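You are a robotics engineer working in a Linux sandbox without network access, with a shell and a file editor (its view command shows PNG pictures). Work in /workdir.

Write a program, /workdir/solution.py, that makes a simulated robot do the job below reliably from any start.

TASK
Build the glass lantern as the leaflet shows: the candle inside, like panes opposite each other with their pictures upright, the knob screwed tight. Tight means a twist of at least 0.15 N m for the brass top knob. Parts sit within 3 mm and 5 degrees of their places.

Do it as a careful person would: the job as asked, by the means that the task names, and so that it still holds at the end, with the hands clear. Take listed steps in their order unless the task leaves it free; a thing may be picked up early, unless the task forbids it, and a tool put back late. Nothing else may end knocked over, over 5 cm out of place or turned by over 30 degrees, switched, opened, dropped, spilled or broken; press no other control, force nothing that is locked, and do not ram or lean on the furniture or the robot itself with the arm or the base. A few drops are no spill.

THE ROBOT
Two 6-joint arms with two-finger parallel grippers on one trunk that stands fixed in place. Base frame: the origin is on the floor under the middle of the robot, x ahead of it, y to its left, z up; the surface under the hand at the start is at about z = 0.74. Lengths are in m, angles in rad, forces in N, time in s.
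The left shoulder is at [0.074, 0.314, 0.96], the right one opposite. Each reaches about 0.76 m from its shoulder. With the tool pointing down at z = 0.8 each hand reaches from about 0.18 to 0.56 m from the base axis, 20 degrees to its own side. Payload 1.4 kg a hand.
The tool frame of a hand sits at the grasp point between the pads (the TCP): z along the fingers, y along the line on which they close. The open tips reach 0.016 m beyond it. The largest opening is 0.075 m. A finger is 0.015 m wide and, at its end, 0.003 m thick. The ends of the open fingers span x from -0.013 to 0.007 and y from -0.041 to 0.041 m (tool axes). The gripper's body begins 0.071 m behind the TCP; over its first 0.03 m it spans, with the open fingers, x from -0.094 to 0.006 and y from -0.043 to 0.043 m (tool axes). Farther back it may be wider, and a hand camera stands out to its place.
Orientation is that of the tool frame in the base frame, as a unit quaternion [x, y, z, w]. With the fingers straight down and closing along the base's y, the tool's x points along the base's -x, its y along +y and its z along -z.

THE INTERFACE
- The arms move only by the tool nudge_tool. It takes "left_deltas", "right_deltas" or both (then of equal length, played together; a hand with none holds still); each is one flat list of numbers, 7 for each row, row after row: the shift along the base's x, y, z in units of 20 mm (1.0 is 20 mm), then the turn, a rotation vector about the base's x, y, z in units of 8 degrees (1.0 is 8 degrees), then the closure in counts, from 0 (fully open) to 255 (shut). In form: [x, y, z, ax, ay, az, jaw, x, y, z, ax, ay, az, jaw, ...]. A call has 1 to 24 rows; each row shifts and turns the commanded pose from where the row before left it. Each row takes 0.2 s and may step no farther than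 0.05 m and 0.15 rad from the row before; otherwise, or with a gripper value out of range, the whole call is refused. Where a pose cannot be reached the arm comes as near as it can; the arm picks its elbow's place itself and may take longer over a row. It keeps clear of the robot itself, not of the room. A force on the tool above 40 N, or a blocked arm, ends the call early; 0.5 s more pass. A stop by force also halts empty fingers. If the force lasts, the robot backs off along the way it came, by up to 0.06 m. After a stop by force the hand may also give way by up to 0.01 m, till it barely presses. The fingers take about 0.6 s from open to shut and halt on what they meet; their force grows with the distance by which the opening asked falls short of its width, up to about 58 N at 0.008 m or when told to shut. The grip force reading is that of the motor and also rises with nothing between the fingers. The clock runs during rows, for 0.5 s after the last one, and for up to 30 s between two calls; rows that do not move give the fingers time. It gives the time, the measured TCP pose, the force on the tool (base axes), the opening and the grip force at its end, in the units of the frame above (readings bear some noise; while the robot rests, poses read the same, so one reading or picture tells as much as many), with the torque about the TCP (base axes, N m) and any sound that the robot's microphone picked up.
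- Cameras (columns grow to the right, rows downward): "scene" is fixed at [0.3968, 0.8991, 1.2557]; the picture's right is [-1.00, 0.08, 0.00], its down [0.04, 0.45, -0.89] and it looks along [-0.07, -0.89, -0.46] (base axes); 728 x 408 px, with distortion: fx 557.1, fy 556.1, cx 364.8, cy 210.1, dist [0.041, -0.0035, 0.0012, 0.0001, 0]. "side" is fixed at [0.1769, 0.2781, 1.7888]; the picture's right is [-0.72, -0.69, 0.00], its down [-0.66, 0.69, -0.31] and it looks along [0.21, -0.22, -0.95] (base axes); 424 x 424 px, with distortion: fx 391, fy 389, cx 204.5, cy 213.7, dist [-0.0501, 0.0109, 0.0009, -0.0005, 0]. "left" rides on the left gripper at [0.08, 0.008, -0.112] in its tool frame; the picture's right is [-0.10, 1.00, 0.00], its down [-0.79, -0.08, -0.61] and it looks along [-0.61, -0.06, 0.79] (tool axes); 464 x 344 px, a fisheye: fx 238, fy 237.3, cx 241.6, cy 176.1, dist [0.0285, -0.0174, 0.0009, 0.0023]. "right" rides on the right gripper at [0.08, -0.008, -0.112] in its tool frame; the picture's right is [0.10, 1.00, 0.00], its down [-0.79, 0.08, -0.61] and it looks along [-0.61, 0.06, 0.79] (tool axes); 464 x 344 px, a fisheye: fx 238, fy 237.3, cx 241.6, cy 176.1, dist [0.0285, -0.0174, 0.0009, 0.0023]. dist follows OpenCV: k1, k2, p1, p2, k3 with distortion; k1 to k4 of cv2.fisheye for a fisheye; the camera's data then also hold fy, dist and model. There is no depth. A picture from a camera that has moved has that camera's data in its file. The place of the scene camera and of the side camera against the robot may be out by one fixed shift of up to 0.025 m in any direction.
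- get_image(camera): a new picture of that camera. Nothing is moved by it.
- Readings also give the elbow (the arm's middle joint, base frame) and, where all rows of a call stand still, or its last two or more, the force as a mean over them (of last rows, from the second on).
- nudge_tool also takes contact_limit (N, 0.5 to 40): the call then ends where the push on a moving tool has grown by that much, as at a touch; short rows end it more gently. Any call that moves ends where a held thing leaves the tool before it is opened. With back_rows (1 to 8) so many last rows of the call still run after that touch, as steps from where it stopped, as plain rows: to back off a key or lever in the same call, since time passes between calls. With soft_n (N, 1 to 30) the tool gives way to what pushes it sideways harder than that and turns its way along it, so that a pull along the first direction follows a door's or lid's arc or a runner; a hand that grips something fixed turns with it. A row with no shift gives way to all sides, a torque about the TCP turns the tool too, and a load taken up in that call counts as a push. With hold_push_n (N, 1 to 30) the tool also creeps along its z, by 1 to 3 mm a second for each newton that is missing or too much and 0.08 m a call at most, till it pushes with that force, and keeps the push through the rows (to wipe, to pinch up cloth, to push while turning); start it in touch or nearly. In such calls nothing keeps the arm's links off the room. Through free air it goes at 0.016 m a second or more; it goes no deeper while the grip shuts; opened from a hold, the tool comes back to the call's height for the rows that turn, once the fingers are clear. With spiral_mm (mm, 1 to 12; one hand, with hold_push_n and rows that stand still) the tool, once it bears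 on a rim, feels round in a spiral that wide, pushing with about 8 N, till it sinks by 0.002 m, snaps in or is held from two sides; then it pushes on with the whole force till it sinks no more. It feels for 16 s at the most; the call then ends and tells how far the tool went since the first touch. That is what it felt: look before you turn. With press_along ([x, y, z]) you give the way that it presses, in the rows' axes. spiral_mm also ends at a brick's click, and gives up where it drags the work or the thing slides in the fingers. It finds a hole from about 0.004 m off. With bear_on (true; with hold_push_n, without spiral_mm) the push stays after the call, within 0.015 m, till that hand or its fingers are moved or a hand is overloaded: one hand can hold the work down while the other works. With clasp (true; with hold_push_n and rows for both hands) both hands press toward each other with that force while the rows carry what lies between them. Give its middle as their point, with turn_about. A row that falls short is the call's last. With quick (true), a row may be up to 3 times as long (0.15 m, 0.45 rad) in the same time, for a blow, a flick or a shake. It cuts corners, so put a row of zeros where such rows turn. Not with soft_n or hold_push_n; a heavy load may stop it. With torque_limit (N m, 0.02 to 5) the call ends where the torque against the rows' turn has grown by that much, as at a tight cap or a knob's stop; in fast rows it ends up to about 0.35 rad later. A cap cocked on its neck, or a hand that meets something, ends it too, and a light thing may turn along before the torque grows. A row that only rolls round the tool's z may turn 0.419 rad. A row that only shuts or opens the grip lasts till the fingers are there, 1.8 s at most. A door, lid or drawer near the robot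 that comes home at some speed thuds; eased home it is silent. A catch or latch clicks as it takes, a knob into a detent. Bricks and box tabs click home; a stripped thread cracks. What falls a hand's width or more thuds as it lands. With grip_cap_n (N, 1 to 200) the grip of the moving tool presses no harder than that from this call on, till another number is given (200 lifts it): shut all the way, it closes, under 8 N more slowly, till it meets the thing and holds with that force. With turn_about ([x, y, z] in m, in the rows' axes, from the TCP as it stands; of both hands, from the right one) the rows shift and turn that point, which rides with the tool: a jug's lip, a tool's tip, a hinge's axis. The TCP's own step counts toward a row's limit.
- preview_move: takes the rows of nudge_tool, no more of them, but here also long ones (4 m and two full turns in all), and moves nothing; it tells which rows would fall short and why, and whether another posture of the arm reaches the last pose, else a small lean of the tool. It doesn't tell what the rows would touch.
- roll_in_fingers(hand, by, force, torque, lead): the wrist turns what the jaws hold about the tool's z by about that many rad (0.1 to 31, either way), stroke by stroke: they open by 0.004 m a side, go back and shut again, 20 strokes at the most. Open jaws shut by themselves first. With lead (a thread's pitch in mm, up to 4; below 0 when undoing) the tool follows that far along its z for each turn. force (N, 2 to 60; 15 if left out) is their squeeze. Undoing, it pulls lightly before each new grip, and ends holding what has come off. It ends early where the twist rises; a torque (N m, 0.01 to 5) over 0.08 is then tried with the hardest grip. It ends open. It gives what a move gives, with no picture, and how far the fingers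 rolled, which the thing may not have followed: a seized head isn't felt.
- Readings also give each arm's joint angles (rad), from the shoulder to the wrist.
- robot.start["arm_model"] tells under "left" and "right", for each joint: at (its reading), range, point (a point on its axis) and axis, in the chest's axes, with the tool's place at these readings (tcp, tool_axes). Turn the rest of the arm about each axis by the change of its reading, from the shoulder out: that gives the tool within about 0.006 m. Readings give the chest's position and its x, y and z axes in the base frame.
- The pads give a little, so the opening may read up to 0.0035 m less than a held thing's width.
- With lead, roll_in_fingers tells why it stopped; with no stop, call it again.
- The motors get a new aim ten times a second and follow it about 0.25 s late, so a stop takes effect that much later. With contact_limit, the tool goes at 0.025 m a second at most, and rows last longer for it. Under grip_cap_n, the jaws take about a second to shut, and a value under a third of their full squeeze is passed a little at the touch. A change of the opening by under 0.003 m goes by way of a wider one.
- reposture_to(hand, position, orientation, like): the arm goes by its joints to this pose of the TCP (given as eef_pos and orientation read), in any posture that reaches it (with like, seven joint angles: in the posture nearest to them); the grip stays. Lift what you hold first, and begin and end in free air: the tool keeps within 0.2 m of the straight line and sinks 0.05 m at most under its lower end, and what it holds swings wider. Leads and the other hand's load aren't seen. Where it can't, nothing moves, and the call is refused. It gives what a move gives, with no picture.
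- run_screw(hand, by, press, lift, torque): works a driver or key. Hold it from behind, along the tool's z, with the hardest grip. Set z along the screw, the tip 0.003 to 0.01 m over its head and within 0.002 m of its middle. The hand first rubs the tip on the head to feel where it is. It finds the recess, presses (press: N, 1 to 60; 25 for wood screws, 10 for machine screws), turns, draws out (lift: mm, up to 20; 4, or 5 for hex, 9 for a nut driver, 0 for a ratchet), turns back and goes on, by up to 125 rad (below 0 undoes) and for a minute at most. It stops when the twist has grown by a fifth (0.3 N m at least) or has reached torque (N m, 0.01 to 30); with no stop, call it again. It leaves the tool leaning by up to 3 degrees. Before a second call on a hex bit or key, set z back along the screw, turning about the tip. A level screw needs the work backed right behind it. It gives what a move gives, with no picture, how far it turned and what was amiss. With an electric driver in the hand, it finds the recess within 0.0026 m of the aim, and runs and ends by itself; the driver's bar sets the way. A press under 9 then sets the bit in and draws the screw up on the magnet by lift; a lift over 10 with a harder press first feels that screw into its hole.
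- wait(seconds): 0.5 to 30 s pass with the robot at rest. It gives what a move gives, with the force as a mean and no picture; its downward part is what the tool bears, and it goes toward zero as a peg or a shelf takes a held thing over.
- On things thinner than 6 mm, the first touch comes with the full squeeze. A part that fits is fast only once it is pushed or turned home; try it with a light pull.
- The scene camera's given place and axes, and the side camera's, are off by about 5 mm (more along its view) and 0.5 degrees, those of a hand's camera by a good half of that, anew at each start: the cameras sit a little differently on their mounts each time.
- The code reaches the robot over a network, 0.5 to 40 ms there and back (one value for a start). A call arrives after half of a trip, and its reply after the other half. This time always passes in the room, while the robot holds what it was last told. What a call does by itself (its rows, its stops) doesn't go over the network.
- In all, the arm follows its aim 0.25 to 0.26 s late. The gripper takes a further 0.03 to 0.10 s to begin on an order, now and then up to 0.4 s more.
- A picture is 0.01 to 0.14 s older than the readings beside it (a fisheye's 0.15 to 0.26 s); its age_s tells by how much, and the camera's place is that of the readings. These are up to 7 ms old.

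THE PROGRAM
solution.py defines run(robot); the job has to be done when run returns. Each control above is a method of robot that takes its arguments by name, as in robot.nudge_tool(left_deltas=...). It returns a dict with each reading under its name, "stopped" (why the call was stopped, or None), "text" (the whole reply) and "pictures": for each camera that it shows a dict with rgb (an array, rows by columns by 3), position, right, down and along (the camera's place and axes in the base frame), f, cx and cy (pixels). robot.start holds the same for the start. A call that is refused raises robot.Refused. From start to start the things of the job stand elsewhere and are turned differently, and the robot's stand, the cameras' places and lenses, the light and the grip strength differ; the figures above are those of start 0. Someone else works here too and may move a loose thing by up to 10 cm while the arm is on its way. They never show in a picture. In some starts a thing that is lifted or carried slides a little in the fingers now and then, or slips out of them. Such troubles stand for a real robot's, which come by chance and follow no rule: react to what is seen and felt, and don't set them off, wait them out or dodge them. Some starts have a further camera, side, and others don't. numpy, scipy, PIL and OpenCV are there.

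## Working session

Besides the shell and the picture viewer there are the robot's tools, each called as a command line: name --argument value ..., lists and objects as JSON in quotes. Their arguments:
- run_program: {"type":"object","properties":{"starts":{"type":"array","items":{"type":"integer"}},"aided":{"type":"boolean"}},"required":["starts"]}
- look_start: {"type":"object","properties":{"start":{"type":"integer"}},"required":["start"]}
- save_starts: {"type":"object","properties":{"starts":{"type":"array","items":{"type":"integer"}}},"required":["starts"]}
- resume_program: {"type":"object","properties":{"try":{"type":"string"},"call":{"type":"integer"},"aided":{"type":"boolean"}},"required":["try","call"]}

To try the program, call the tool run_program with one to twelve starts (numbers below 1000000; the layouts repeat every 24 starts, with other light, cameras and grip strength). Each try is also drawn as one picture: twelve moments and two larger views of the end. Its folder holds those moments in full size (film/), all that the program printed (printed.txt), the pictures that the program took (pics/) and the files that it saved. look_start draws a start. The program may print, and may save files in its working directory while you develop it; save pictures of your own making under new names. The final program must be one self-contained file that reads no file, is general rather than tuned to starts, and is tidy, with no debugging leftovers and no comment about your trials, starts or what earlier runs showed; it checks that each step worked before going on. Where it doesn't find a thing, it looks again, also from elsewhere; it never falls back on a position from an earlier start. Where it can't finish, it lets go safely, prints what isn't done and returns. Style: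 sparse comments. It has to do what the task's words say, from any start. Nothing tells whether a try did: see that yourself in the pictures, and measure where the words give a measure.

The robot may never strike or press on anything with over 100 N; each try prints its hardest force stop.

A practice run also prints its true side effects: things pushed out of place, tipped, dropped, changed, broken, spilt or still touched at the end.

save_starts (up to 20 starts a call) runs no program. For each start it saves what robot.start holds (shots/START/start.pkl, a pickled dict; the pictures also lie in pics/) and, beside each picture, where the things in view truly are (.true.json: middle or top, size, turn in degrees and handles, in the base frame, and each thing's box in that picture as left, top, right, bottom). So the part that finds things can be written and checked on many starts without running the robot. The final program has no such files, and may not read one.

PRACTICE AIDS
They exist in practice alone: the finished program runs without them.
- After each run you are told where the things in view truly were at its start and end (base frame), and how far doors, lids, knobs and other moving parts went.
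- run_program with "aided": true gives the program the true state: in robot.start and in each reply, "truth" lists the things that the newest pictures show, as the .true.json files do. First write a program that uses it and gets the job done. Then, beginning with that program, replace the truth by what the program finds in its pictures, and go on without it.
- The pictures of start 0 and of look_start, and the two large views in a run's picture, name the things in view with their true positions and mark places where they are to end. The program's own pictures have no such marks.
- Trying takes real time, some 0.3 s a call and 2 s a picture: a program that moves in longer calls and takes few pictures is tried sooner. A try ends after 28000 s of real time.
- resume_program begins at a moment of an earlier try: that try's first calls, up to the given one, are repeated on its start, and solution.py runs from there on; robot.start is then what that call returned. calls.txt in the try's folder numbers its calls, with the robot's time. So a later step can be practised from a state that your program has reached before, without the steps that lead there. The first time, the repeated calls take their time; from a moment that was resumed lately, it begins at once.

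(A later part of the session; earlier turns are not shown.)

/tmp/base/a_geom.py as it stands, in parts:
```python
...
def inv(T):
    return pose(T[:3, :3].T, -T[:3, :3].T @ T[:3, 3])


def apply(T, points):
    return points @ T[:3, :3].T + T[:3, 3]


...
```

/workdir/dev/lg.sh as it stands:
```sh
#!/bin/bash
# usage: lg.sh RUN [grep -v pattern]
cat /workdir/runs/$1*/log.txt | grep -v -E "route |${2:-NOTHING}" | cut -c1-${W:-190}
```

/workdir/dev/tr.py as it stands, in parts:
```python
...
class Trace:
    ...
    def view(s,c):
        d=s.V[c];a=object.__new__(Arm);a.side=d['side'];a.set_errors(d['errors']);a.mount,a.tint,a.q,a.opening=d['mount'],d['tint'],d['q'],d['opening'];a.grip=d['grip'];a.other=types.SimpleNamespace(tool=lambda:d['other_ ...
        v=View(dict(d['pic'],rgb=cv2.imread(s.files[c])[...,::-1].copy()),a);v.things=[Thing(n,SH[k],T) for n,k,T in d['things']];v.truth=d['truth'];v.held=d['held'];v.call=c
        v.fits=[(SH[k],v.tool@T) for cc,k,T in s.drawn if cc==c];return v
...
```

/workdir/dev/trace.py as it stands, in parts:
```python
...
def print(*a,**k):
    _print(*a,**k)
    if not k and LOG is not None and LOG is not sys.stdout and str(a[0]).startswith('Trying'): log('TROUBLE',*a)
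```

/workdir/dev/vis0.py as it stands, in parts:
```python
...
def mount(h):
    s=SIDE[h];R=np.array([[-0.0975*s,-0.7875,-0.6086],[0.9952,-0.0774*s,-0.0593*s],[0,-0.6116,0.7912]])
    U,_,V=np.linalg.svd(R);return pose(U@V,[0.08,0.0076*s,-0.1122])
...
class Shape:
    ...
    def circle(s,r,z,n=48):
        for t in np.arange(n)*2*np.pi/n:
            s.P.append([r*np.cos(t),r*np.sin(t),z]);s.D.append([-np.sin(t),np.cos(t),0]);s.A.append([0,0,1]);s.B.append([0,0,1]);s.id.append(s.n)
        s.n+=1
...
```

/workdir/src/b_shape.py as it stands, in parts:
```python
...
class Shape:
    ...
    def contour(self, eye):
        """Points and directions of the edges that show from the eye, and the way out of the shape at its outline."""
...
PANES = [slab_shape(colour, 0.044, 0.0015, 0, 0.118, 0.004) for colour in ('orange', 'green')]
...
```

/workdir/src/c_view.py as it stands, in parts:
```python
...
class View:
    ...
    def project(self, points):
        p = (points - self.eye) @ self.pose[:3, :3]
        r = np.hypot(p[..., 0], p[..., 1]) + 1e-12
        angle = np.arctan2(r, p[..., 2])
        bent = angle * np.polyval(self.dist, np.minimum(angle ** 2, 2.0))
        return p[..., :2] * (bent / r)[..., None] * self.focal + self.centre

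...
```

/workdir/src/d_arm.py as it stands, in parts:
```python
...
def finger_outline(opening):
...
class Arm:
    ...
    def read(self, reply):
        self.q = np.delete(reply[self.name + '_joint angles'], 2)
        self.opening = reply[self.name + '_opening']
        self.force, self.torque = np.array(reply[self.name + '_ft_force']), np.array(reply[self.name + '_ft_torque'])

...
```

```bash
cd /workdir; cat src/b_shape.py src/c_view.py
```

```text
# ---------------------------------------------------------------- shapes

class Shape:
    """Edges, skin and convex bodies of a part, with z along its upright axis."""

    def __init__(self, colour, folds):
        self.colour, self.folds = colour, folds
        self.edges, self.skin = np.zeros((0, 13)), np.zeros((0, 6))
        self.solids, self.cones, self.wells = [], [], []

    def line(self, a, b, face, other=None, step=0.004, sharp=True):
        """An edge between two faces; one that is not sharp shows only as an outline."""
        a, b = np.array(a, float), np.array(b, float)
        count = max(2, round(norm(b - a) / step))
        trim = min(0.0015 / norm(b - a), 0.25)
        rest = np.r_[unit(b - a), face, face if other is None else other, sharp]
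        self.edges = np.vstack([self.edges] + [np.r_[a + t * (b - a), rest] for t in np.linspace(trim, 1 - trim, count)])

    def box(self, lo, hi, step=0.004, drawn=True):
        lo, hi = np.array(lo, float), np.array(hi, float)
        self.solids.append(Solid(corners(lo, hi)))
        axes = np.eye(3)
        for i, j, k in ((0, 1, 2), (1, 2, 0), (2, 0, 1)):
            across = [np.linspace(lo[n], hi[n], 2 * max(2, int((hi[n] - lo[n]) / 0.008)) + 1)[1::2] for n in (j, k)]
            for side, level in ((-1, lo[i]), (1, hi[i])):
                points = [np.r_[level * axes[i] + u * axes[j] + v * axes[k], side * axes[i]] for u, v in itertools.product(*across)]
                self.skin = np.vstack([self.skin, points])
            for a, b in itertools.product((-1, 1), repeat=2) if drawn else ():
                p = (hi if a > 0 else lo) * axes[j] + (hi if b > 0 else lo) * axes[k]
                self.line(p + lo * axes[i], p + hi * axes[i], a * axes[j], b * axes[k], step)

    def opening(self, x, y, z, a, b):
        rim = [(x - a, y - b, z), (x + a, y - b, z), (x + a, y + b, z), (x - a, y + b, z)]
        for i in range(4):
            self.line(rim[i - 1], rim[i], Z, step=0.003)

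    def ring(self, r, z, below=(0, 1), above=(0, 1), sharp=True):
        count = int(np.clip(2 * np.pi * r / 0.003, 12, 48))
        rows = [np.r_[R @ [r, 0, z], R @ Y, R @ [below[0], 0, below[1]], R @ [above[0], 0, above[1]], sharp]
                for R in map(rz, np.arange(count) * 2 * np.pi / count)]
        self.edges = np.vstack([self.edges, rows])

    def well(self, r, floor, top):
        self.ring(r, top)
        self.wells.append((top, np.array([np.r_[S[:3, :3] @ [r, 0, floor], S[:3, 1], 0, 0, 0] for S in turns(48)])))

    def lathe(self, profile, sharp):
        """A convex turned body from (radius, height) pairs; sharp lists the pairs that are creases."""
        profile = np.array(profile, float)
        along = unit(np.diff(profile, axis=0))
        faces = np.vstack([[0, -1], along[:, ::-1] * [1, -1], [0, 1]])
        spokes = [rz(a) for a in np.arange(16) * np.pi / 8]
        self.solids.append(Solid([R @ [r, 0, z] for r, z in profile for R in spokes]))
        for i, (r, z) in enumerate(profile):
            self.ring(r, z, faces[i], faces[i + 1], i in sharp)
        self.cones += [(a, b, n) for a, b, n in zip(profile, profile[1:], faces[1:]) if norm(b - a) > 0.004]
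        closed = np.vstack([[0, profile[0, 1]], profile, [0, profile[-1, 1]]])
        for a, b, n in zip(closed, closed[1:], faces):
            count = max(1, round(norm(b - a) / 0.007))
            for r, z in a + np.outer(np.arange(count) + 0.5, b - a) / count:
                self.skin = np.vstack([self.skin] + [np.r_[R @ [r, 0, z], R @ [n[0], 0, n[1]]] for R in spokes])

    def unhidden(self, points, eye):
        return ~np.any([solid.hides(points, eye, -3e-4) for solid in self.solids] + [np.zeros(len(points))], axis=0)

    def contour(self, eye):
        """Points and directions of the edges that show from the eye, and the way out of the shape at its outline."""
        sight = unit(eye - self.edges[:, :3])
        facing = np.c_[(sight * self.edges[:, 6:9]).sum(1), (sight * self.edges[:, 9:12]).sum(1)]
        outline = facing.min(1) < 0.03
        rows = np.c_[self.edges[:, :6], (self.edges[:, 6:9] + self.edges[:, 9:12]) * outline[:, None]]
        rows = [rows[(facing.max(1) > 0.03) & ((self.edges[:, 12] > 0) | outline)]]
        for a, b, n in self.cones:
            cosine = (n[0] * a[0] - n[1] * (eye[2] - a[1])) / (n[0] * np.hypot(*eye[:2]) + 1e-12)
            for side in (-1, 1) if abs(cosine) < 0.97 else ():
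                R = rz(np.arctan2(eye[1], eye[0]) + side * np.arccos(cosine))
                start, span = R @ [a[0], 0, a[1]], R @ [b[0] - a[0], 0, b[1] - a[1]]
                count = round(norm(span) / 0.0025)
                rows += [np.r_[start + span * (k + 0.5) / count, unit(span), R @ [n[0], 0, n[1]]] for k in range(count)]
        rows = np.vstack(rows)
        rows = [rows[self.unhidden(rows[:, :3], eye)]]
        for top, floor in self.wells if eye[2] > 0.05 else ():
            passing = floor[:, :2] + (eye[:2] - floor[:, :2]) * (top - floor[0, 2]) / (eye[2] - floor[0, 2])
            rows.append(floor[norm(passing, axis=1) < floor[0, 0] - 0.001])
        points, directions, faces = np.hsplit(np.vstack(rows), 3)
        out = unit(np.cross(directions, eye - points))
        out *= np.sign((out * faces).sum(1))[:, None]
        return points, directions, out * self.unhidden(2 * (points + 0.002 * out) - eye, eye)[:, None]

    def surface(self, eye, upward):
        """Points that show the part's own colour; the flanks of wax take that of their surroundings."""
        facing = (unit(eye - self.skin[:, :3]) * self.skin[:, 3:]).sum(1)
        points = self.skin[(facing > 0.45) & (self.skin[:, 3:] @ upward > 0.5) if self.colour == 'wax' else facing > 0.3, :3]
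        points = points[::len(points) // 250 + 1]
        return points[self.unhidden(points, eye)]

    def hull(self):
        return np.vstack([solid.points for solid in self.solids])

    def rind(self):
        return np.vstack([solid.rind(0.008) for solid in self.solids])

    def bounds(self):
        return self.hull.min(0), self.hull.max(0)

    @property
    def middle(self):
        return np.mean(self.bounds, 0)


def plinth_shape():
    shape = Shape('dark', 4)
    shape.box((-0.07, -0.07, 0.0016), (0.07, 0.07, 0.026))
    shape.well(0.0268, 0.014, 0.026)
    for x, y in itertools.product((-0.05, 0.05), repeat=2):
        shape.opening(x, y, 0.026, 0.0068, 0.0068)
    return shape


def roof_shape():
    shape = Shape('dark', 4)
    shape.box((-0.067, -0.067, 0.0009), (0.067, 0.067, 0.012))
    shape.box((-0.0199, -0.0199, 0.012), (0.0199, 0.0199, 0.032), step=0.003)
    shape.box((-0.003, -0.003, 0.032), (0.003, 0.003, 0.058), drawn=False)
    for x, y in itertools.product((-0.05, 0.05), repeat=2):
        shape.opening(x, y, 0.012, 0.0068, 0.0068)
    for side in (-0.0312, 0.0312):
        shape.opening(side, 0, 0.012, 0.0032, 0.0146)
        shape.opening(0, side, 0.012, 0.0146, 0.0032)
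    return shape


def post_shape():
    shape = Shape('wood', 4)
    half, groove, tenon = 0.0089, 0.0023, 0.0057
    shape.box((-half, -half, 0), (half, half, 0.12), drawn=False)
    for R in map(rz, np.arange(4) * np.pi / 2):
        shape.line(R @ [half, half, 0], R @ [half, half, 0.12], R @ X, R @ Y, step=0.006)
        for side in (-1, 1):
            shape.line(R @ [half, side * groove, 0], R @ [half, side * groove, 0.12], R @ X, step=0.006)
            for z, end in ((0, -Z), (0.12, Z)):
                shape.line(R @ [half, side * groove, z], R @ [half, side * half, z], R @ X, end, step=0.002)
        for z, end in ((-0.0107, -Z), (0.1307, Z)):
            shape.line(R @ [tenon, -0.005, z], R @ [tenon, 0.005, z], R @ X, end, step=0.002, sharp=False)
    shape.box((-tenon, -tenon, -0.0107), (tenon, tenon, 0.1307), drawn=False)
    return shape


def slab_shape(colour, x, y, foot, top, step):
    shape = Shape(colour, 2)
    shape.box((-x, -y, foot), (x, y, top), step)
    return shape


def round_shape(colour, *pieces):
    shape = Shape(colour, 24)
    for profile, sharp in pieces:
        shape.lathe(profile, sharp)
    return shape


PLINTH, ROOF, POST = plinth_shape(), roof_shape(), post_shape()
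RACK, BOARD = (slab_shape('board', 0.135, 0.12, 0.001, top, 0.006) for top in (0.018, 0.012))
PANES = [slab_shape(colour, 0.044, 0.0015, 0, 0.118, 0.004) for colour in ('orange', 'green')]
CANDLE = round_shape('wax', ([(0.0202, 0), (0.0202, 0.0365)], [0, 1]))
KNOB = round_shape('brass', ([(0.0098, 0), (0.0098, 0.0145)], [0]), ([(0.014, 0.0145), (0.014, 0.024), (0.011, 0.0275)], [0]))
COWL = round_shape('copper', ([(0.0279, 0), (0.0279, 0.0098), (0.008, 0.016)], [0, 1]))
COWL.ring(0.0035, 0.016)
for underside, bore in ((KNOB, 0.003), (COWL, 0.0034), (COWL, 0.0036)):
    underside.ring(bore, 0, (0, -1), (0, -1))
CUP = round_shape('brass', ([(0.026, 0), (0.026, 0.024)], [1]))
CUP.edges = CUP.edges[CUP.edges[:, 2] > 0]  # the mirroring wall hides its foot
CUP.well(0.0228, 0.0035, 0.024)


# ---------------------------------------------------------------- pictures

# Ranges of hue (degrees), saturation and brightness, as logarithms against the table's colour.
COLOURS = {
    'dark': [((-10, 37), (0.09, 0.5), (-2.6, -0.45)), ((-10, 55), (0.09, 0.7), (-2.6, -1.2))],
    'wood': [((44, 58), (0.33, 0.58), (-1.5, -0.25)), ((42, 58), (0.33, 0.7), (-2.0, -0.9))],
    'board': [((48, 80), (0.19, 0.32), (-0.7, 0.5))],
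    'copper': [((29, 50), (0.5, 1.1), (-1.6, 0.4))],
    'brass': [((62, 90), (0.42, 2.0), (-1.8, 0.6))],
    'wax': [((35, 100), (0.035, 0.16), (-0.1, 0.7)), ((48, 100), (0.05, 0.18), (-0.6, 0.7))],
    'orange': [((-20, 47), (0.48, 1.2), (-1.4, 0.1)), ((-50, 45), (0.12, 1.2), (-2.4, -0.9))],
    'green': [((92, 230), (0.12, 1.0), (-1.4, 0.1)), ((75, 260), (0.06, 1.0), (-2.4, -0.8))],
    'table': [((-180, 360), (-1, 0.035), (-0.6, 0.3))],
}


def within(value, limits, soft):
    return np.clip(np.minimum(value - limits[0], limits[1] - value) / soft + 1, 0, 1)


def chroma(rgb):
    level = np.log(cv2.GaussianBlur(rgb.astype(np.float32), (0, 0), 0.7) + 12)
    return level[..., :2] - level[..., 1:], level[..., 1]


def hidden(points, eye, things, blockers=()):
    """Which points the things, or further (solids, pose, growth) triples, hide from the eye."""
    result, rays = np.zeros(len(points), bool), unit(points - eye)
    for solids, T, grow in list(blockers) + [(thing.shape.solids, thing.pose, 5e-4) for thing in things]:
        back = inv(T)
        for solid in solids:
            towards = apply(T, solid.centre) - eye
            near = ~result & (rays @ towards > np.sqrt(max(0, towards @ towards - (solid.radius + 2 * grow) ** 2)) - 1e-9)
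            near |= norm(towards) < solid.radius + 2 * grow
            if near.any():
                result[near] |= solid.hides(apply(back, points[near]), apply(back, eye), grow)
    return result


class View:
    """A hand camera's picture, with the camera's pose in the base frame."""

    def __init__(self, picture, arm):
        self.rgb, self.arm, self.q, self.opening = picture['rgb'], arm, arm.q, arm.opening
        self.focal, self.centre = np.array([picture['f'], picture['fy']]), np.array([picture['cx'], picture['cy']])
        self.dist = np.r_[np.array(picture['dist'])[::-1], 1]
        self.masks, self.other_hand = {}, hand_solids(arm.other.tool(), arm.other.opening, own=False)
        self.place(arm.drift)

    def place(self, drift=np.eye(4)):
        self.drift, self.tool = drift, drift @ self.arm.tool(self.q)
        self.pose = self.tool @ twist(self.arm.errors[12:18]) @ self.arm.mount
        self.eye = self.pose[:3, 3]
        self.blockers = hand_solids(self.tool, self.opening, own=True) + self.other_hand

    def light(self):
        return cv2.GaussianBlur(((self.rgb / 128) ** 2.1 * 128).astype(np.float32), (0, 0), 0.6)

    def tones(self):
        cast, level = chroma(self.rgb)
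        white = (self.rgb > [249, 249, 220]).all(2)
        cast = (cast - self.arm.tint) * ~white[..., None]
        saturation = norm(cast, axis=2)
        table = level[(saturation < 0.02) & (level > np.log(120))]
        level = level - (np.percentile(table, 65) if len(table) > 2000 else np.log(200))
        clipped = (self.rgb[..., 0] > 249) & (level < cast[..., 1] - 0.03)
        saturation[clipped] = np.maximum(saturation[clipped], 0.22)
        white &= level > 0.08  # overexposed wax
        cast[white], saturation[white] = (0.04, 0.07), 0.08
        return np.degrees(np.arctan2(cast[..., 1], cast[..., 0]) + 1.5) % 360 - np.degrees(1.5), saturation, level

    def mask(self, colour):
        """How well each pixel fits the colour, from 0 to 1."""
        if colour not in self.masks:
            hue, saturation, level = self.tones
            fits = [within(hue, a, 5) * within(saturation, b, 0.015 + 0.1 * saturation) * within(level, c, 0.2) for a, b, c in COLOURS[colour]]
            self.masks[colour] = mask = np.max(fits, 0).astype(np.float32)
            if colour in ('brass', 'copper', 'orange', 'green'):  # highlights and pictures belong to them
                outlines = cv2.findContours((mask > 0.5).astype(np.uint8), cv2.RETR_EXTERNAL, cv2.CHAIN_APPROX_SIMPLE)[0]
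                cv2.drawContours(mask, outlines, -1, 1.0, cv2.FILLED)
        return self.masks[colour]

    def project(self, points):
        p = (points - self.eye) @ self.pose[:3, :3]
        r = np.hypot(p[..., 0], p[..., 1]) + 1e-12
        angle = np.arctan2(r, p[..., 2])
        bent = angle * np.polyval(self.dist, np.minimum(angle ** 2, 2.0))
        return p[..., :2] * (bent / r)[..., None] * self.focal + self.centre

    def sees(self, points, others=()):
        """Which points lie in the picture and are hidden neither by the hand nor by the other things."""
        size = np.array(self.rgb.shape[1::-1])
        off = self.project(points) - size / 2
        seen = (abs(off) < size / 2 - 4).all(1) & (norm(off, axis=1) < 245)
        seen[seen] = ~hidden(points[seen], self.eye, others, self.blockers)
        return seen

    @staticmethod
    def sample(image, uv, mode=cv2.INTER_LINEAR):
        uv = uv.astype(np.float32)
        return cv2.remap(image, uv[..., 0], uv[..., 1], mode, borderMode=cv2.BORDER_REPLICATE)

    def edge_near(self, uv, normals, reach, colour, outline):
        """Offset along each (outward) normal to the most likely edge, and how much that edge counts."""
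        steps = np.arange(-int(reach) - 4, int(reach) + 4.01, 0.5)
        line = uv[:, None] + steps[None, :, None] * normals[:, None]
        along = normals[:, None, ::-1] * [1, -1]
        profile = sum(self.sample(self.light, line + a * along, cv2.INTER_CUBIC) for a in (-1, 0, 1)) / 3
        slope = norm(profile[:, 4:-2] - profile[:, 2:-4], axis=2)
        before, here, after = slope[:, :-2], slope[:, 1:-1], slope[:, 2:]
        offset = steps[4:-4] + 0.25 * (before - after) / np.minimum(before - 2 * here + after, -1e-6)
        strength = here / np.sqrt(profile[:, 4:-4].mean(2).clip(0) + 25)
        strength = np.minimum(strength, 1.5) * (here > before) * (here >= after) * (strength > 0.25)
        if colour:
            fits = self.sample(self.mask(colour), line)
            inner, outer = np.maximum(fits[:, :-8], fits[:, 2:-6]), fits[:, 8:]
            strength *= (0.15 + 0.85 * inner) * np.where(outline[:, None], 1 - 0.6 * outer, 0.1 + 0.9 * outer)
        best = np.arange(len(uv)), (strength * np.exp(-0.5 * (offset / reach) ** 2)).argmax(1)
        return np.where(strength[best] > 0, offset[best], 0), np.minimum(strength[best], 1)

    def edge_terms(self, shape, T, reach, others, start):
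        """Edge offsets in pixels, their weights and their slopes against a twist of T; the others hide it as at its start."""
        eye = apply(inv(T), self.eye)
        points, directions, out = shape.contour(eye)
        plain = shape is CANDLE or shape in PANES and (reach < 2.5 or abs(unit(eye)[1]) < 0.15)  # their rims have no colour of their own
        colour = None if plain else shape.colour
        seen = self.sees(apply(T, points)) & (out.any(1) | (reach < 4) | plain)
        seen[seen] = ~hidden(apply(start, points[seen]), self.eye, others)
        points, directions, out = points[seen], directions[seen], out[seen]
        if len(points) < 12:
            return np.zeros(0), np.zeros(0), np.zeros((0, 6))
        uv = self.project(apply(T, points))
        slopes = np.stack([self.project(apply(T, points + 1e-5 * axis)) - uv for axis in np.eye(3)], 2) / 1e-5
        normals = unit(np.einsum('nij,nj->ni', slopes, directions)[:, ::-1] * [1, -1])
        slopes = np.einsum('ni,nij->nj', normals, slopes)
        sign = np.where((slopes * out).sum(1) < 0, -1, 1)[:, None]
        found = self.edge_near(uv, normals * sign, reach, colour, out.any(1))
        return *found, sign * np.c_[slopes, np.cross(points, slopes)]

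    def fill(self, shape, T, shifts, others=()):
        """For each shift of the shape: how well its colour fills it and stops at its outline, and how much of it shows."""
        eye = apply(inv(T), self.eye)
        skin, (points, _, out) = shape.surface(eye, T[2, :3]), shape.contour(eye)
        halo = (points + out * 3 * norm(eye) / self.focal[0])[out.any(1)]
        if len(skin) < 8 or not len(halo):
            return np.zeros((2, len(shifts)))
        parts = []
        for points in (skin[::len(skin) // 50 + 1], halo[::len(halo) // 40 + 1]):
            points = apply(T, points) + shifts[:, None]
            seen = self.sees(points.reshape(-1, 3), others).reshape(points.shape[:2])
            fits = self.sample(self.mask(shape.colour), self.project(points))
            parts += [(fits * seen).sum(1) / (seen.sum(1) + 1e-6), seen.mean(1)]
        return parts[0] - 0.7 * parts[2], np.minimum(parts[1], parts[3])


def table_tint(views):
    """The table's colour cast in one camera: the commonest nearly grey cast on the table's plane."""
    spots, casts = np.array(list(itertools.product(np.arange(0.3, 0.62, 0.01), np.arange(-0.6, 0.6, 0.01), [TABLE]))), []
    for view in views:
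        u, v = view.project(spots[view.sees(spots)]).astype(int).T
        casts.append(chroma(view.rgb)[0][v, u][(view.rgb[v, u].max(1) < 250) & (view.rgb[v, u].min(1) > 90)])
    casts = np.vstack(casts)
    tint = max(casts[::len(casts) // 200 + 1], key=lambda cast: (norm(casts - cast, axis=1) < 0.015).sum() * np.exp(-30 * norm(cast - [0, 0.04]) ** 2))
    return np.median(casts[norm(casts - tint, axis=1) < 0.02], 0)


FIXED = (1e-7,) * 6


class Link:
    """An unknown pose, held to its start within the given spread."""

    def __init__(self, start, spread=FIXED, seed=None):
        self.start, self.spread, self.pose = start, np.array(spread), start if seed is None else seed


def adjust(sights, reach):
    """Fits links to edges. A sight is a view, a shape, the links whose product is its pose, and what may hide it.

    Gives each sight's match and count of edge points, and the information gained on the links."""
    links = list(dict.fromkeys(link for sight in sights for link in sight[2]))
    prior = np.diag(np.concatenate([link.spread for link in links]) ** -2)
    for width in [w for w in (12, 8, 6, 5, 4, 4, 2.5, 2, 1.5, 1, 1) if w <= reach]:
        terms = []
        for k, (view, shape, factors, others) in enumerate(sights):
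            T, start = (functools.reduce(np.matmul, poses) for poses in zip(*[(link.pose, link.start) for link in factors]))
            offset, strength, slopes = view.edge_terms(shape, T, width, others, start)
            J, tail = np.zeros((len(offset), len(links), 6)), np.eye(4)
            for link in factors[::-1]:
                J[:, links.index(link)], tail = slopes @ adjoint(inv(tail)), link.pose @ tail
            weight = strength * min(1, 80 / (strength.sum() + 1e-9)) / 0.4 ** 2
            terms.append((offset, strength, weight, J.reshape(len(offset), len(prior)), np.full(len(offset), k)))
        offset, strength, weight, J, owner = map(np.concatenate, zip(*terms))
        away, step = np.concatenate([untwist(inv(link.start) @ link.pose) for link in links]), np.zeros(len(prior))
        for _ in range(3):
            trust = weight / (1 + ((offset - J @ step) / (0.45 * width)) ** 2)
            info = J.T @ (J * trust[:, None])
            step = np.linalg.solve(info + prior, J.T @ (trust * offset) - prior @ away)
        for link, part in zip(links, step.reshape(-1, 6)):
            link.pose = link.pose @ twist(part)
    hits = np.minimum(2.5 * strength, 1) * np.exp(-0.5 * ((offset - J @ step) / 0.7) ** 2)
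    counts = np.bincount(owner, minlength=len(sights))
    return np.bincount(owner, hits, len(sights)) / np.maximum(counts, 1), counts, info


class Fit:
    """One shape's pose fitted to the edges in some views."""

    def __init__(self, views, shape, start, spread, reach=4, others=(), seed=None):
        link = Link(start, spread, seed)
        matches, counts, self.info = adjust([(view, shape, [link], others) for view in views], reach)
        self.pose, self.count, self.match = link.pose, counts.sum(), matches @ counts / max(counts.sum(), 1)
```

```bash
cd /workdir; W=200 dev/lg.sh 041_start88 | awk '$1>=270 && $1<=345'
```

```text
272   work 98 84 96 89 | 93 81 74 83 off[-0.8 -0.3 13.8][-0.2 0.4 0.4] rel[0.4 -0.4 0.1] t0 m82 n197 g[-8.7 -0.1 106.4][0.1 -29.9 0.0]
273     slide [-0.2 -0.5 4.7][-0.0 0.1 -0.0] aim z 4.0 F [-0.7  0.5 -0.3]
275   work 95 80 98 89 | 93 80 74 84 off[-0.0 -0.2 5.5][0.0 0.2 -0.1] rel[0.9 -0.4 -0.2] t0 m79 n168 g[-8.7 -0.1 106.4][0.1 -29.9 0.0]
276     slide [-0.2 -0.4 0.5][0.2 0.0 -0.1] aim z -5.0 F [0.8 0.1 3.5]
278   work 99 84 99 88 | 93 80 76 84 off[-0.3 0.1 0.7][0.3 0.1 -0.1] rel[0.4 -0.1 0.9] t0 m79 n152 g[-8.7 -0.1 106.4][0.1 -29.9 0.0]
278  inserted [-0.3 0.1 0.7][0.3 0.1 -0.1] F [0.8 0.1 3.5]
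282   work 95 77 90 87 | 91 79 79 82 err[1.1 0.5 0.7] t0/0
282   misfit post m0.81 n243 [0.3 -0.3 0.3][-0.2 -0.2 -0.4] true [-0.1 0.5 -0.3] t0
282 STEP 7 done; resume at call 280 clock 477 cpu 4
282  pick pane right cost 1.28 pitch -40 lean 0
287   resight pane True m0.85 f0.74 n122 err[0.1 -8.8 -0.1] t4/4 0.1s
287  pick pane right cost 1.27 pitch -30 lean 0
289   resight pane True m0.86 f0.66 n126 err[0.3 -7.4 -0.1] t4/4 0.1s
295  insert pane
301   work 99 79 71 51 - | 76 69 84 65 81 off[9.8 -4.3 169.3][-0.1 1.0 0.4] rel[-1.4 -0.2 1.9] t1 m58 n219 g[-8.2 -0.4 96.1][-0.0 -30.2 -0.4]
307   work 95 86 71 84 89 | 77 67 83 68 80 off[-3.9 -1.0 133.9][0.4 1.4 -1.0] rel[-2.2 -1.6 1.3] t1 m53 n220 g[-7.8 0.6 97.3][0.2 -31.3 1.0]
310   work 97 27 72 81 85 | 73 59 83 70 81 off[0.2 -1.6 135.6][0.2 -0.9 -1.7] rel[-3.6 -1.5 2.3] t1 m57 n219 g[-6.4 0.6 97.5][0.0 -30.5 0.9]
314   work 96 33 76 84 77 | 77 77 84 70 80 off[-1.5 -1.7 134.8][0.0 0.1 -0.9] rel[-3.9 -1.8 1.6] t0 m62 n219 g[-5.6 0.6 97.1][-0.0 -30.4 0.6]
317   work 96 33 76 84 91 | 76 76 82 72 80 off[0.1 1.0 135.6][-0.0 -0.0 0.3] rel[-3.9 -1.6 1.3] t0 m59 n216 g[-5.6 0.5 97.2][0.0 -30.4 0.5]
318     slide [0.9 1.3 128.0][-0.1 -0.1 2.9] aim z 124.0 F [-0.3 -0.2 -0.5]
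320   work 95 36 72 84 90 | 75 75 84 71 80 off[0.6 0.7 127.2][-0.1 -0.0 0.5] rel[-4.6 -1.7 1.9] t0 m60 n211 g[-5.6 0.5 97.2][0.0 -30.4 0.5]
321     slide [5.7 -0.6 120.4][-0.7 -0.9 2.9] aim z 113.0 F [1.3 0.7 1.8]
323   work 97 36 78 87 88 | 77 76 82 70 81 off[4.1 -1.2 120.5][-0.8 -1.1 1.6] rel[-4.1 -1.1 1.2] t1 m55 n208 g[-5.6 0.5 97.2][0.0 -30.4 0.5]
324     slide [3.0 3.4 140.8][0.0 -0.6 2.5] aim z 139.0 F [-1.7 -0.5 -1.8]
326   work 98 35 73 79 - | 77 76 79 71 79 off[3.8 1.9 141.7][0.1 -0.5 1.0] rel[-3.8 -0.7 1.4] t1 m62 n209 g[-6.1 0.1 97.1][-0.1 -30.4 -0.1]
330   work 97 39 75 81 89 | 77 74 84 74 78 off[0.4 -0.6 136.4][0.0 -0.1 -0.8] rel[-4.2 -0.9 2.3] t0 m57 n219 g[-5.9 0.5 97.3][-0.1 -30.4 0.7]
332   work 98 37 76 82 89 | 75 74 83 76 78 off[0.1 -0.6 136.0][-0.0 0.1 -1.1] rel[-4.2 -1.9 1.8] t0 m62 n220 g[-6.2 0.6 97.4][0.1 -30.6 0.9]
334   work 98 38 75 82 89 | 78 74 82 74 79 off[0.4 0.3 136.1][0.2 0.1 -0.5] rel[-3.8 -1.3 1.9] t0 m57 n219 g[-6.5 0.3 97.2][-0.3 -30.6 0.5]
335     slide [0.9 1.8 124.4][0.1 0.2 2.3] aim z 124.0 F [ 0.8  0.6 -0.6]
337   work 95 36 76 87 81 | 74 76 83 72 79 off[-0.5 -0.7 125.2][-0.4 0.2 -0.0] rel[-4.1 -1.6 0.9] t1 m62 n209 g[-5.6 0.7 97.3][0.2 -30.6 0.8]
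338     slide [5.8 -2.6 120.1][-0.9 -1.2 1.9] aim z 113.0 F [0.2 0.  3.8]
340   work 99 39 73 86 97 | 78 75 81 69 79 off[3.2 -1.6 120.1][-0.9 -1.4 0.8] rel[-4.3 -1.4 0.8] t2 m58 n208 g[-5.6 0.7 97.3][0.2 -30.6 0.8]
341     slide [2.8 3.1 138.8][0.3 -0.6 1.8] aim z 139.0 F [-1.1  0.3 -1.2]
343   work 98 30 73 81 - | 77 73 82 77 77 off[2.7 1.1 139.4][0.3 -0.5 0.1] rel[-3.5 -2.2 1.1] t1 m55 n216 g[-6.3 0.5 97.1][0.1 -30.6 0.5]
```

```bash
cd /workdir; export OMP_NUM_THREADS=1; python dev/tr.py 041_start88 a 2 2 0 316 317 316r 317r
```

```text
(no output)
```

View /workdir/v/a.png

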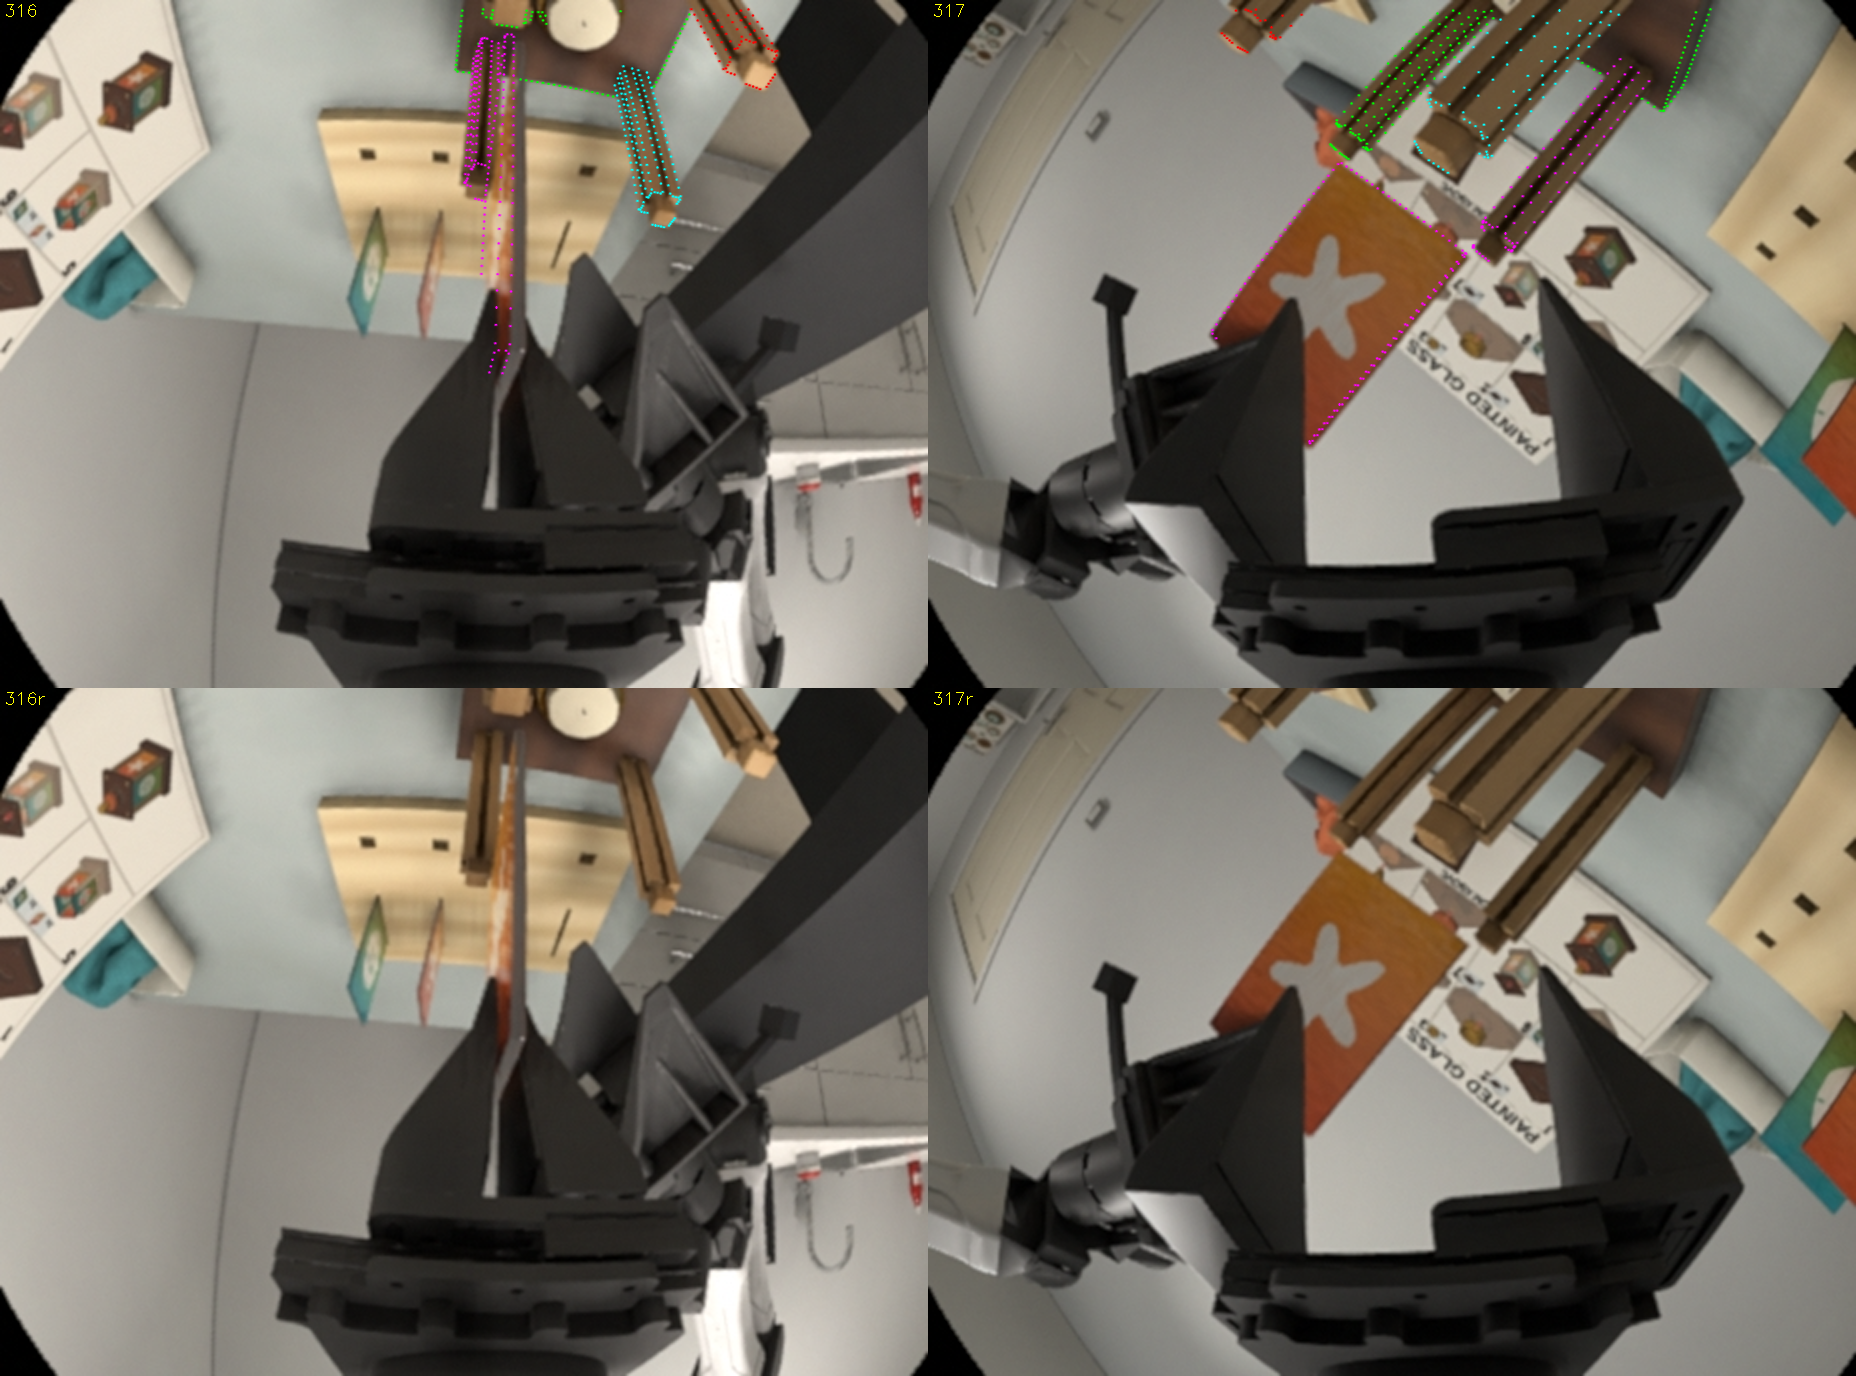

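```bash
cd /workdir; export OMP_NUM_THREADS=1; cat > /tmp/z.py <<'E'
import sys
sys.argv=['x'];exec(open('/workdir/dev/tr.py').read())
t=Trace('041_start88');ims=[]
for c in (306,316,322):
  v=t.view(c)
  for fits in ([],v.fits):
    z=8;x0,y0,w,h=220,0,60,130
    im=cv2.resize(v.rgb[y0:y0+h,x0:x0+w],None,fx=z,fy=z,interpolation=cv2.INTER_CUBIC).copy()
    for i,(sh,T) in enumerate(fits):
        p=sh.contour(apply(inv(T),v.eye))[0];uv=(v.project(apply(T,p))-[x0,y0]+.5)*z
        for u in uv: cv2.circle(im,tuple(int(a) for a in u),2,[(0,255,0),(255,0,255),(0,255,255),(255,0,0),(255,255,0),(0,0,255)][i%6],-1)
    ims.append(im)
  print([ (x['name'],x['centre'],x['tilt']) for x in v.truth if 'post' in x['name'] or 'plinth' in x['name'] or 'pane' in x['name']])
cv2.imwrite('/workdir/v/a.png',np.hstack(ims[:4])[...,::-1])
E
python /tmp/z.py
```

```text
[('lantern plinth', [0.352, -0.035, 0.753], 0), ('grooved post', [0.401, 0.016, 0.826], 0), ('grooved post', [0.302, 0.015, 0.826], 0), ('grooved post', [0.302, -0.085, 0.826], 0), ('grooved post', [0.402, -0.084, 0.826], 0), ('sand dollar pane', [0.361, 0.249, 0.805], 6), ('starfish pane', [0.4, -0.036, 0.958], 1), ('starfish pane', [0.425, 0.253, 0.805], 6), ('sand dollar pane', [0.489, 0.257, 0.805], 6), ('pane board', [0.39, 0.211, 0.749], 0)]
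[('lantern plinth', [0.352, -0.035, 0.753], 0), ('grooved post', [0.401, 0.016, 0.826], 0), ('grooved post', [0.302, 0.015, 0.826], 0), ('grooved post', [0.302, -0.085, 0.826], 0), ('grooved post', [0.402, -0.084, 0.826], 0), ('sand dollar pane', [0.361, 0.249, 0.805], 6), ('starfish pane', [0.395, -0.032, 0.96], 0), ('starfish pane', [0.425, 0.253, 0.805], 6), ('sand dollar pane', [0.489, 0.257, 0.805], 6), ('pane board', [0.39, 0.211, 0.749], 0)]
[('lantern plinth', [0.352, -0.035, 0.753], 0), ('grooved post', [0.403, 0.018, 0.826], 2), ('grooved post', [0.302, 0.015, 0.826], 0), ('grooved post', [0.302, -0.085, 0.826], 0), ('grooved post', [0.402, -0.084, 0.826], 0), ('sand dollar pane', [0.361, 0.249, 0.805], 6), ('starfish pane', [0.398, -0.027, 0.945], 1), ('starfish pane', [0.425, 0.253, 0.805], 6), ('sand dollar pane', [0.489, 0.257, 0.805], 6), ('pane board', [0.39, 0.211, 0.749], 0)]
```

View /workdir/v/a.png

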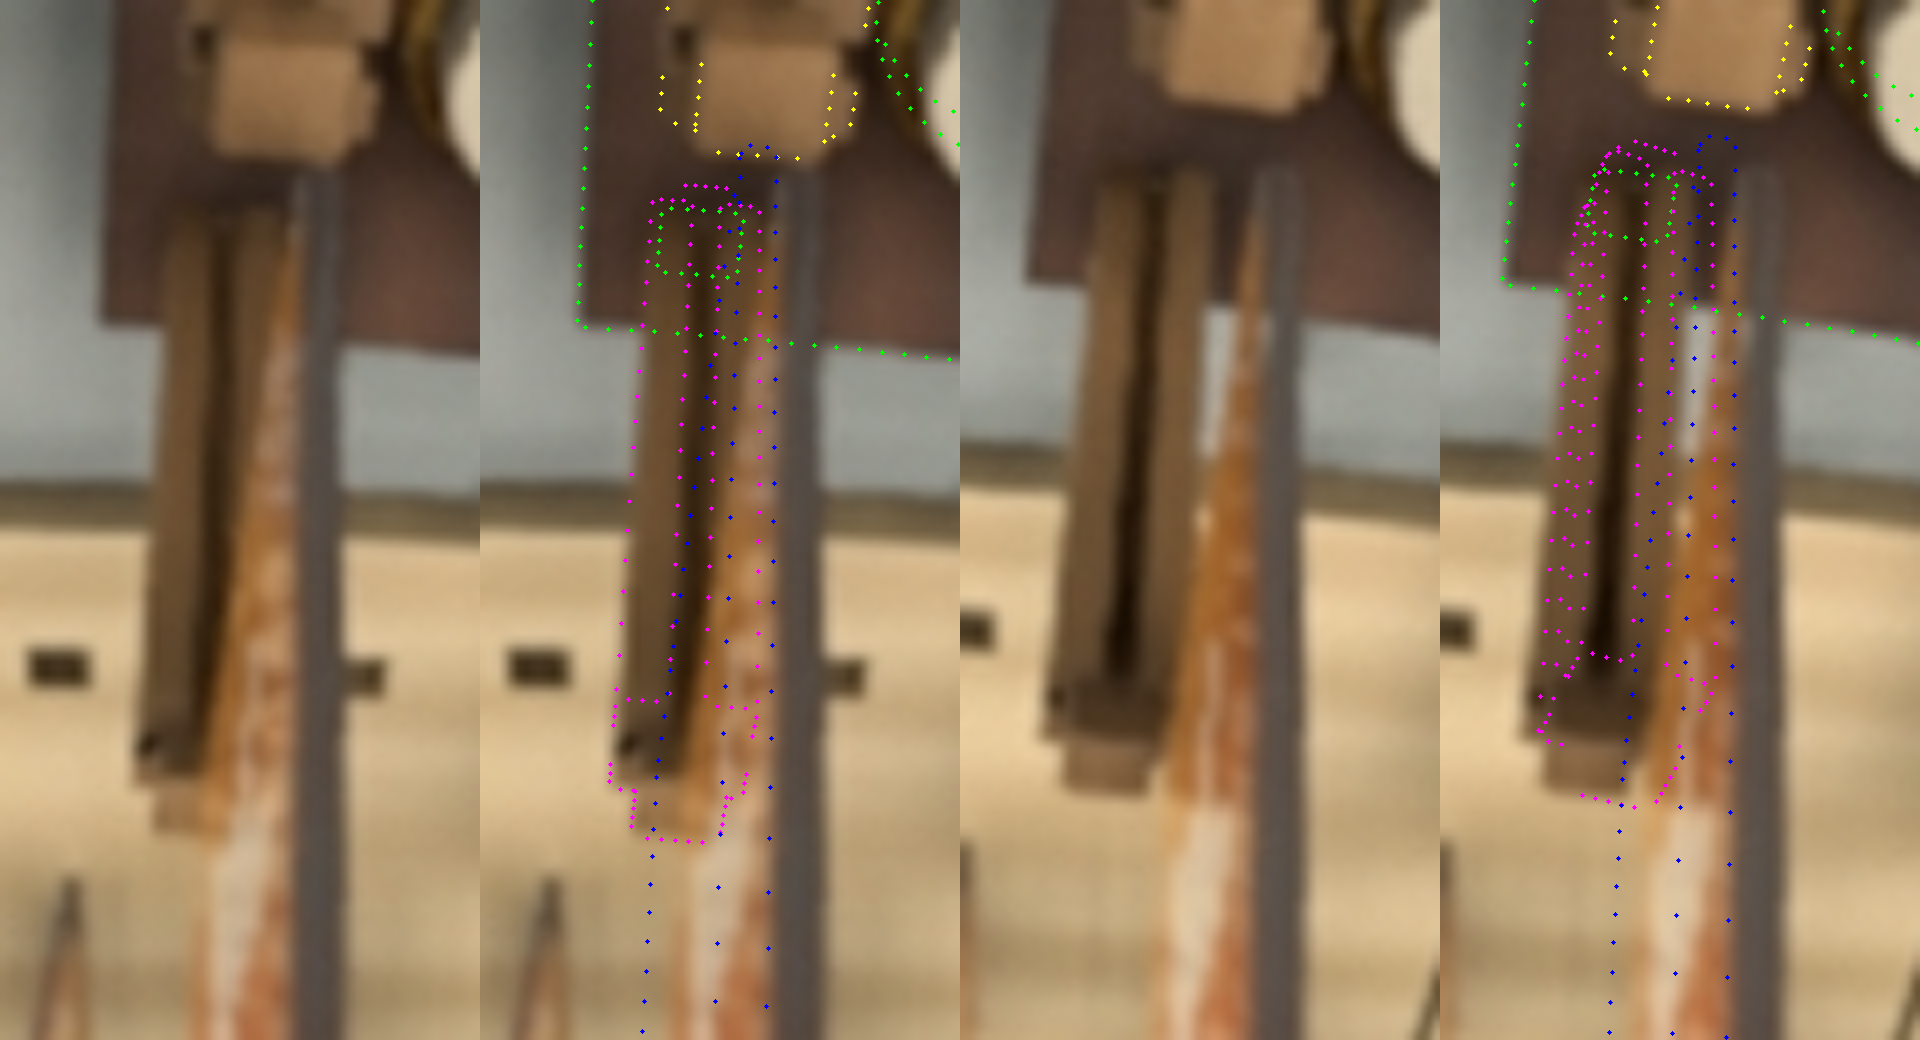

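```bash
cd /workdir; export OMP_NUM_THREADS=1; cat src/e_calib.py; cat > /tmp/z.py <<'E'
import sys
sys.argv=['x'];exec(open('/workdir/dev/tr.py').read())
t=Trace('041_start88');ims=[]
C=[c for c in t.V if t.V[c]['side']==-1]
print(C[:40])
for c in (C[0],C[3],287,289,316):
    v=t.view(c);print(c,np.round(v.arm.errors*1e3,1),np.round(v.arm.mount[:3,3]*1e3,1),v.opening)
    z=4;x0,y0,w,h=120,100,240,190
    if c==316: x0,y0,w,h=190,100,120,190
    im=cv2.resize(v.rgb[y0:y0+h,x0:x0+w],None,fx=z,fy=z,interpolation=cv2.INTER_CUBIC).copy();im=(255*(im/255)**.6).astype(np.uint8)
    for i,(sh,T) in enumerate([(finger_outline(v.opening),v.tool)]+[f for f in v.fits if f[0] in PANES]):
        p=sh.contour(apply(inv(T),v.eye))[0];uv=(v.project(apply(T,p))-[x0,y0]+.5)*z
        for u in uv: cv2.circle(im,tuple(int(a) for a in u),2,[(0,255,0),(255,0,255),(0,255,255),(255,0,0),(255,255,0),(0,0,255)][i%6],-1)
    ims.append(im)
cv2.imwrite('/workdir/v/a.png',np.hstack([ims[0],ims[-1]])[...,::-1])
E
python /tmp/z.py
```

```text
# ---------------------------------------------------------------- calibration

class Calibration:
    """Least squares for both arms' errors and the poses of the things that they have sighted."""

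    def __init__(self, arms):
        self.arms, self.marks, self.sightings = arms, [], []
        self.cov = np.diag(np.tile(ERROR_SPREAD, 2) ** 2)

    def terms(self, view, mark, seen, noise):
        """Error of one sighting, its slopes against all unknowns, and its covariance."""
        arm, W = view.arm, self.marks[mark][0]
        points, axes, tool = chain(arm.side, arm.true(view.q))
        back, tool = adjoint(inv(W)), arm.frame @ tool
        joints = adjoint(inv(W) @ arm.frame) @ np.c_[np.cross(points, axes), axes].T
        points, axes, home = chain(arm.side, arm.home)
        offsets = joints - back[:, :3] @ np.cross(axes, home[:3, 3] - points).T
        J, first = np.zeros((6, 48 + 6 * len(self.marks))), 24 * self.arms.index(arm)
        J[:, first:first + 24] = np.c_[offsets, joints * sag_torques(arm.side, view.q), back @ adjoint(tool), back @ adjoint(shift(*arm.middle))]
        J[:, 48 + 6 * mark:54 + 6 * mark] = -np.eye(6)
        error = untwist(inv(W) @ tool @ twist(arm.errors[12:18]) @ arm.mount @ seen)
        return error, J, noise + 0.0012 ** 2 * joints @ joints.T

    def add(self, view, thing, fit):
        """Takes in a sighting; a thing that is not where it was counts as a new mark."""
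        seen = inv(view.pose) @ fit.pose
        noise = np.linalg.inv(fit.info + 1e-2 * np.eye(6))
        if thing.mark is not None:
            turn = inv(fit.pose) @ aligned(fit.pose, self.marks[thing.mark][0], 4)
            seen, noise = seen @ turn, adjoint(inv(turn)) @ noise @ adjoint(inv(turn)).T
            error, J, cov = self.terms(view, thing.mark, seen, noise)
            if error @ np.linalg.solve(cov + J @ self.cov @ J.T + np.diag([1e-3] * 3 + [5e-3] * 3) ** 2, error) > 40:
                thing.mark = None
        if thing.mark is None:
            thing.mark = len(self.marks)
            self.marks.append([view.pose @ seen, thing.shape is PLINTH])
        self.sightings.append((view, thing.mark, seen, noise))
        for _ in range(2):
            self.improve()
        thing.pose = self.marks[thing.mark][0]

    def improve(self):
        H = np.diag(np.r_[np.tile(ERROR_SPREAD, 2) ** -2, np.ones(6 * len(self.marks))])
        b = H @ np.r_[USUAL_ERRORS - self.arms[0].errors, USUAL_ERRORS - self.arms[1].errors, np.zeros(6 * len(self.marks))]
        for k, (W, on_table) in enumerate(self.marks):
            if on_table:
                index, weight = 48 + 6 * k + np.array([2, 3, 4]), np.array([0.0005, 0.002, 0.002]) ** -2
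                H[index, index] += weight
                b[index] += weight * [TABLE - W[2, 3], -W[2, 1], W[2, 0]]
        for sighting in self.sightings:
            error, J, cov = self.terms(*sighting)
            weight = np.linalg.inv(cov)
            weight /= 1 + (error @ weight @ error / 30 if sighting is not self.sightings[-1] else 0)
            H += J.T @ weight @ J
            b -= J.T @ weight @ error
        self.cov = np.linalg.inv(H)
        step = self.cov @ b
        for arm, part in zip(self.arms, step[:48].reshape(2, 24)):
            arm.set_errors(arm.errors + part)
        for mark, part in zip(self.marks, step[48:].reshape(-1, 6)):
            mark[0] = mark[0] @ twist(part)
[20, 22, 24, 26, 28, 30, 32, 34, 37, 39, 42, 45, 47, 49, 53, 56, 58, 60, 67, 69, 74, 85, 87, 89, 91, 98, 102, 104, 106, 108, 111, 113, 115, 122, 125, 127, 129, 131, 133, 135]
20 [  0.    0.    0.    0.    0.    0.    0.    1.1  -0.5  10.   19.   25.    0.    0.    0.    0.   -2.5   0.    0.    0.    2.    0.  -19.    0. ] [  79.9   -8.2 -111.5] 0.0751
26 [  0.    0.    0.    0.    0.    0.    0.    1.1  -0.5  10.   19.   25.    0.    0.    0.    0.   -2.5   0.    0.    0.    2.    0.  -19.    0. ] [  79.9   -8.2 -111.5] 0.0751
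287 [  3.7  -7.    2.8 -10.5  43.6   8.9   0.    1.2  -0.3   9.2  14.5  24.5   0.3  -1.8   0.1   2.6  -1.1  20.3  -0.1  -1.2   1.8   1.8 -18.5   0.1] [  80.1   -8.3 -113.8] 0.03
289 [  3.7  -7.    2.8 -10.5  43.6   8.9   0.    1.2  -0.3   9.2  14.5  24.5   0.3  -1.8   0.1   2.6  -1.1  20.3  -0.1  -1.2   1.8   1.8 -18.5   0.1] [  80.1   -8.3 -113.8] 0.0356
316 [  3.7  -7.    2.8 -10.5  43.6   8.9   0.    1.2  -0.3   9.2  14.5  24.5   0.3  -1.8   0.1   2.6  -1.1  20.3  -0.1  -1.2   1.8   1.8 -18.5   0.1] [  80.1   -8.3 -113.8] 0.0023
```

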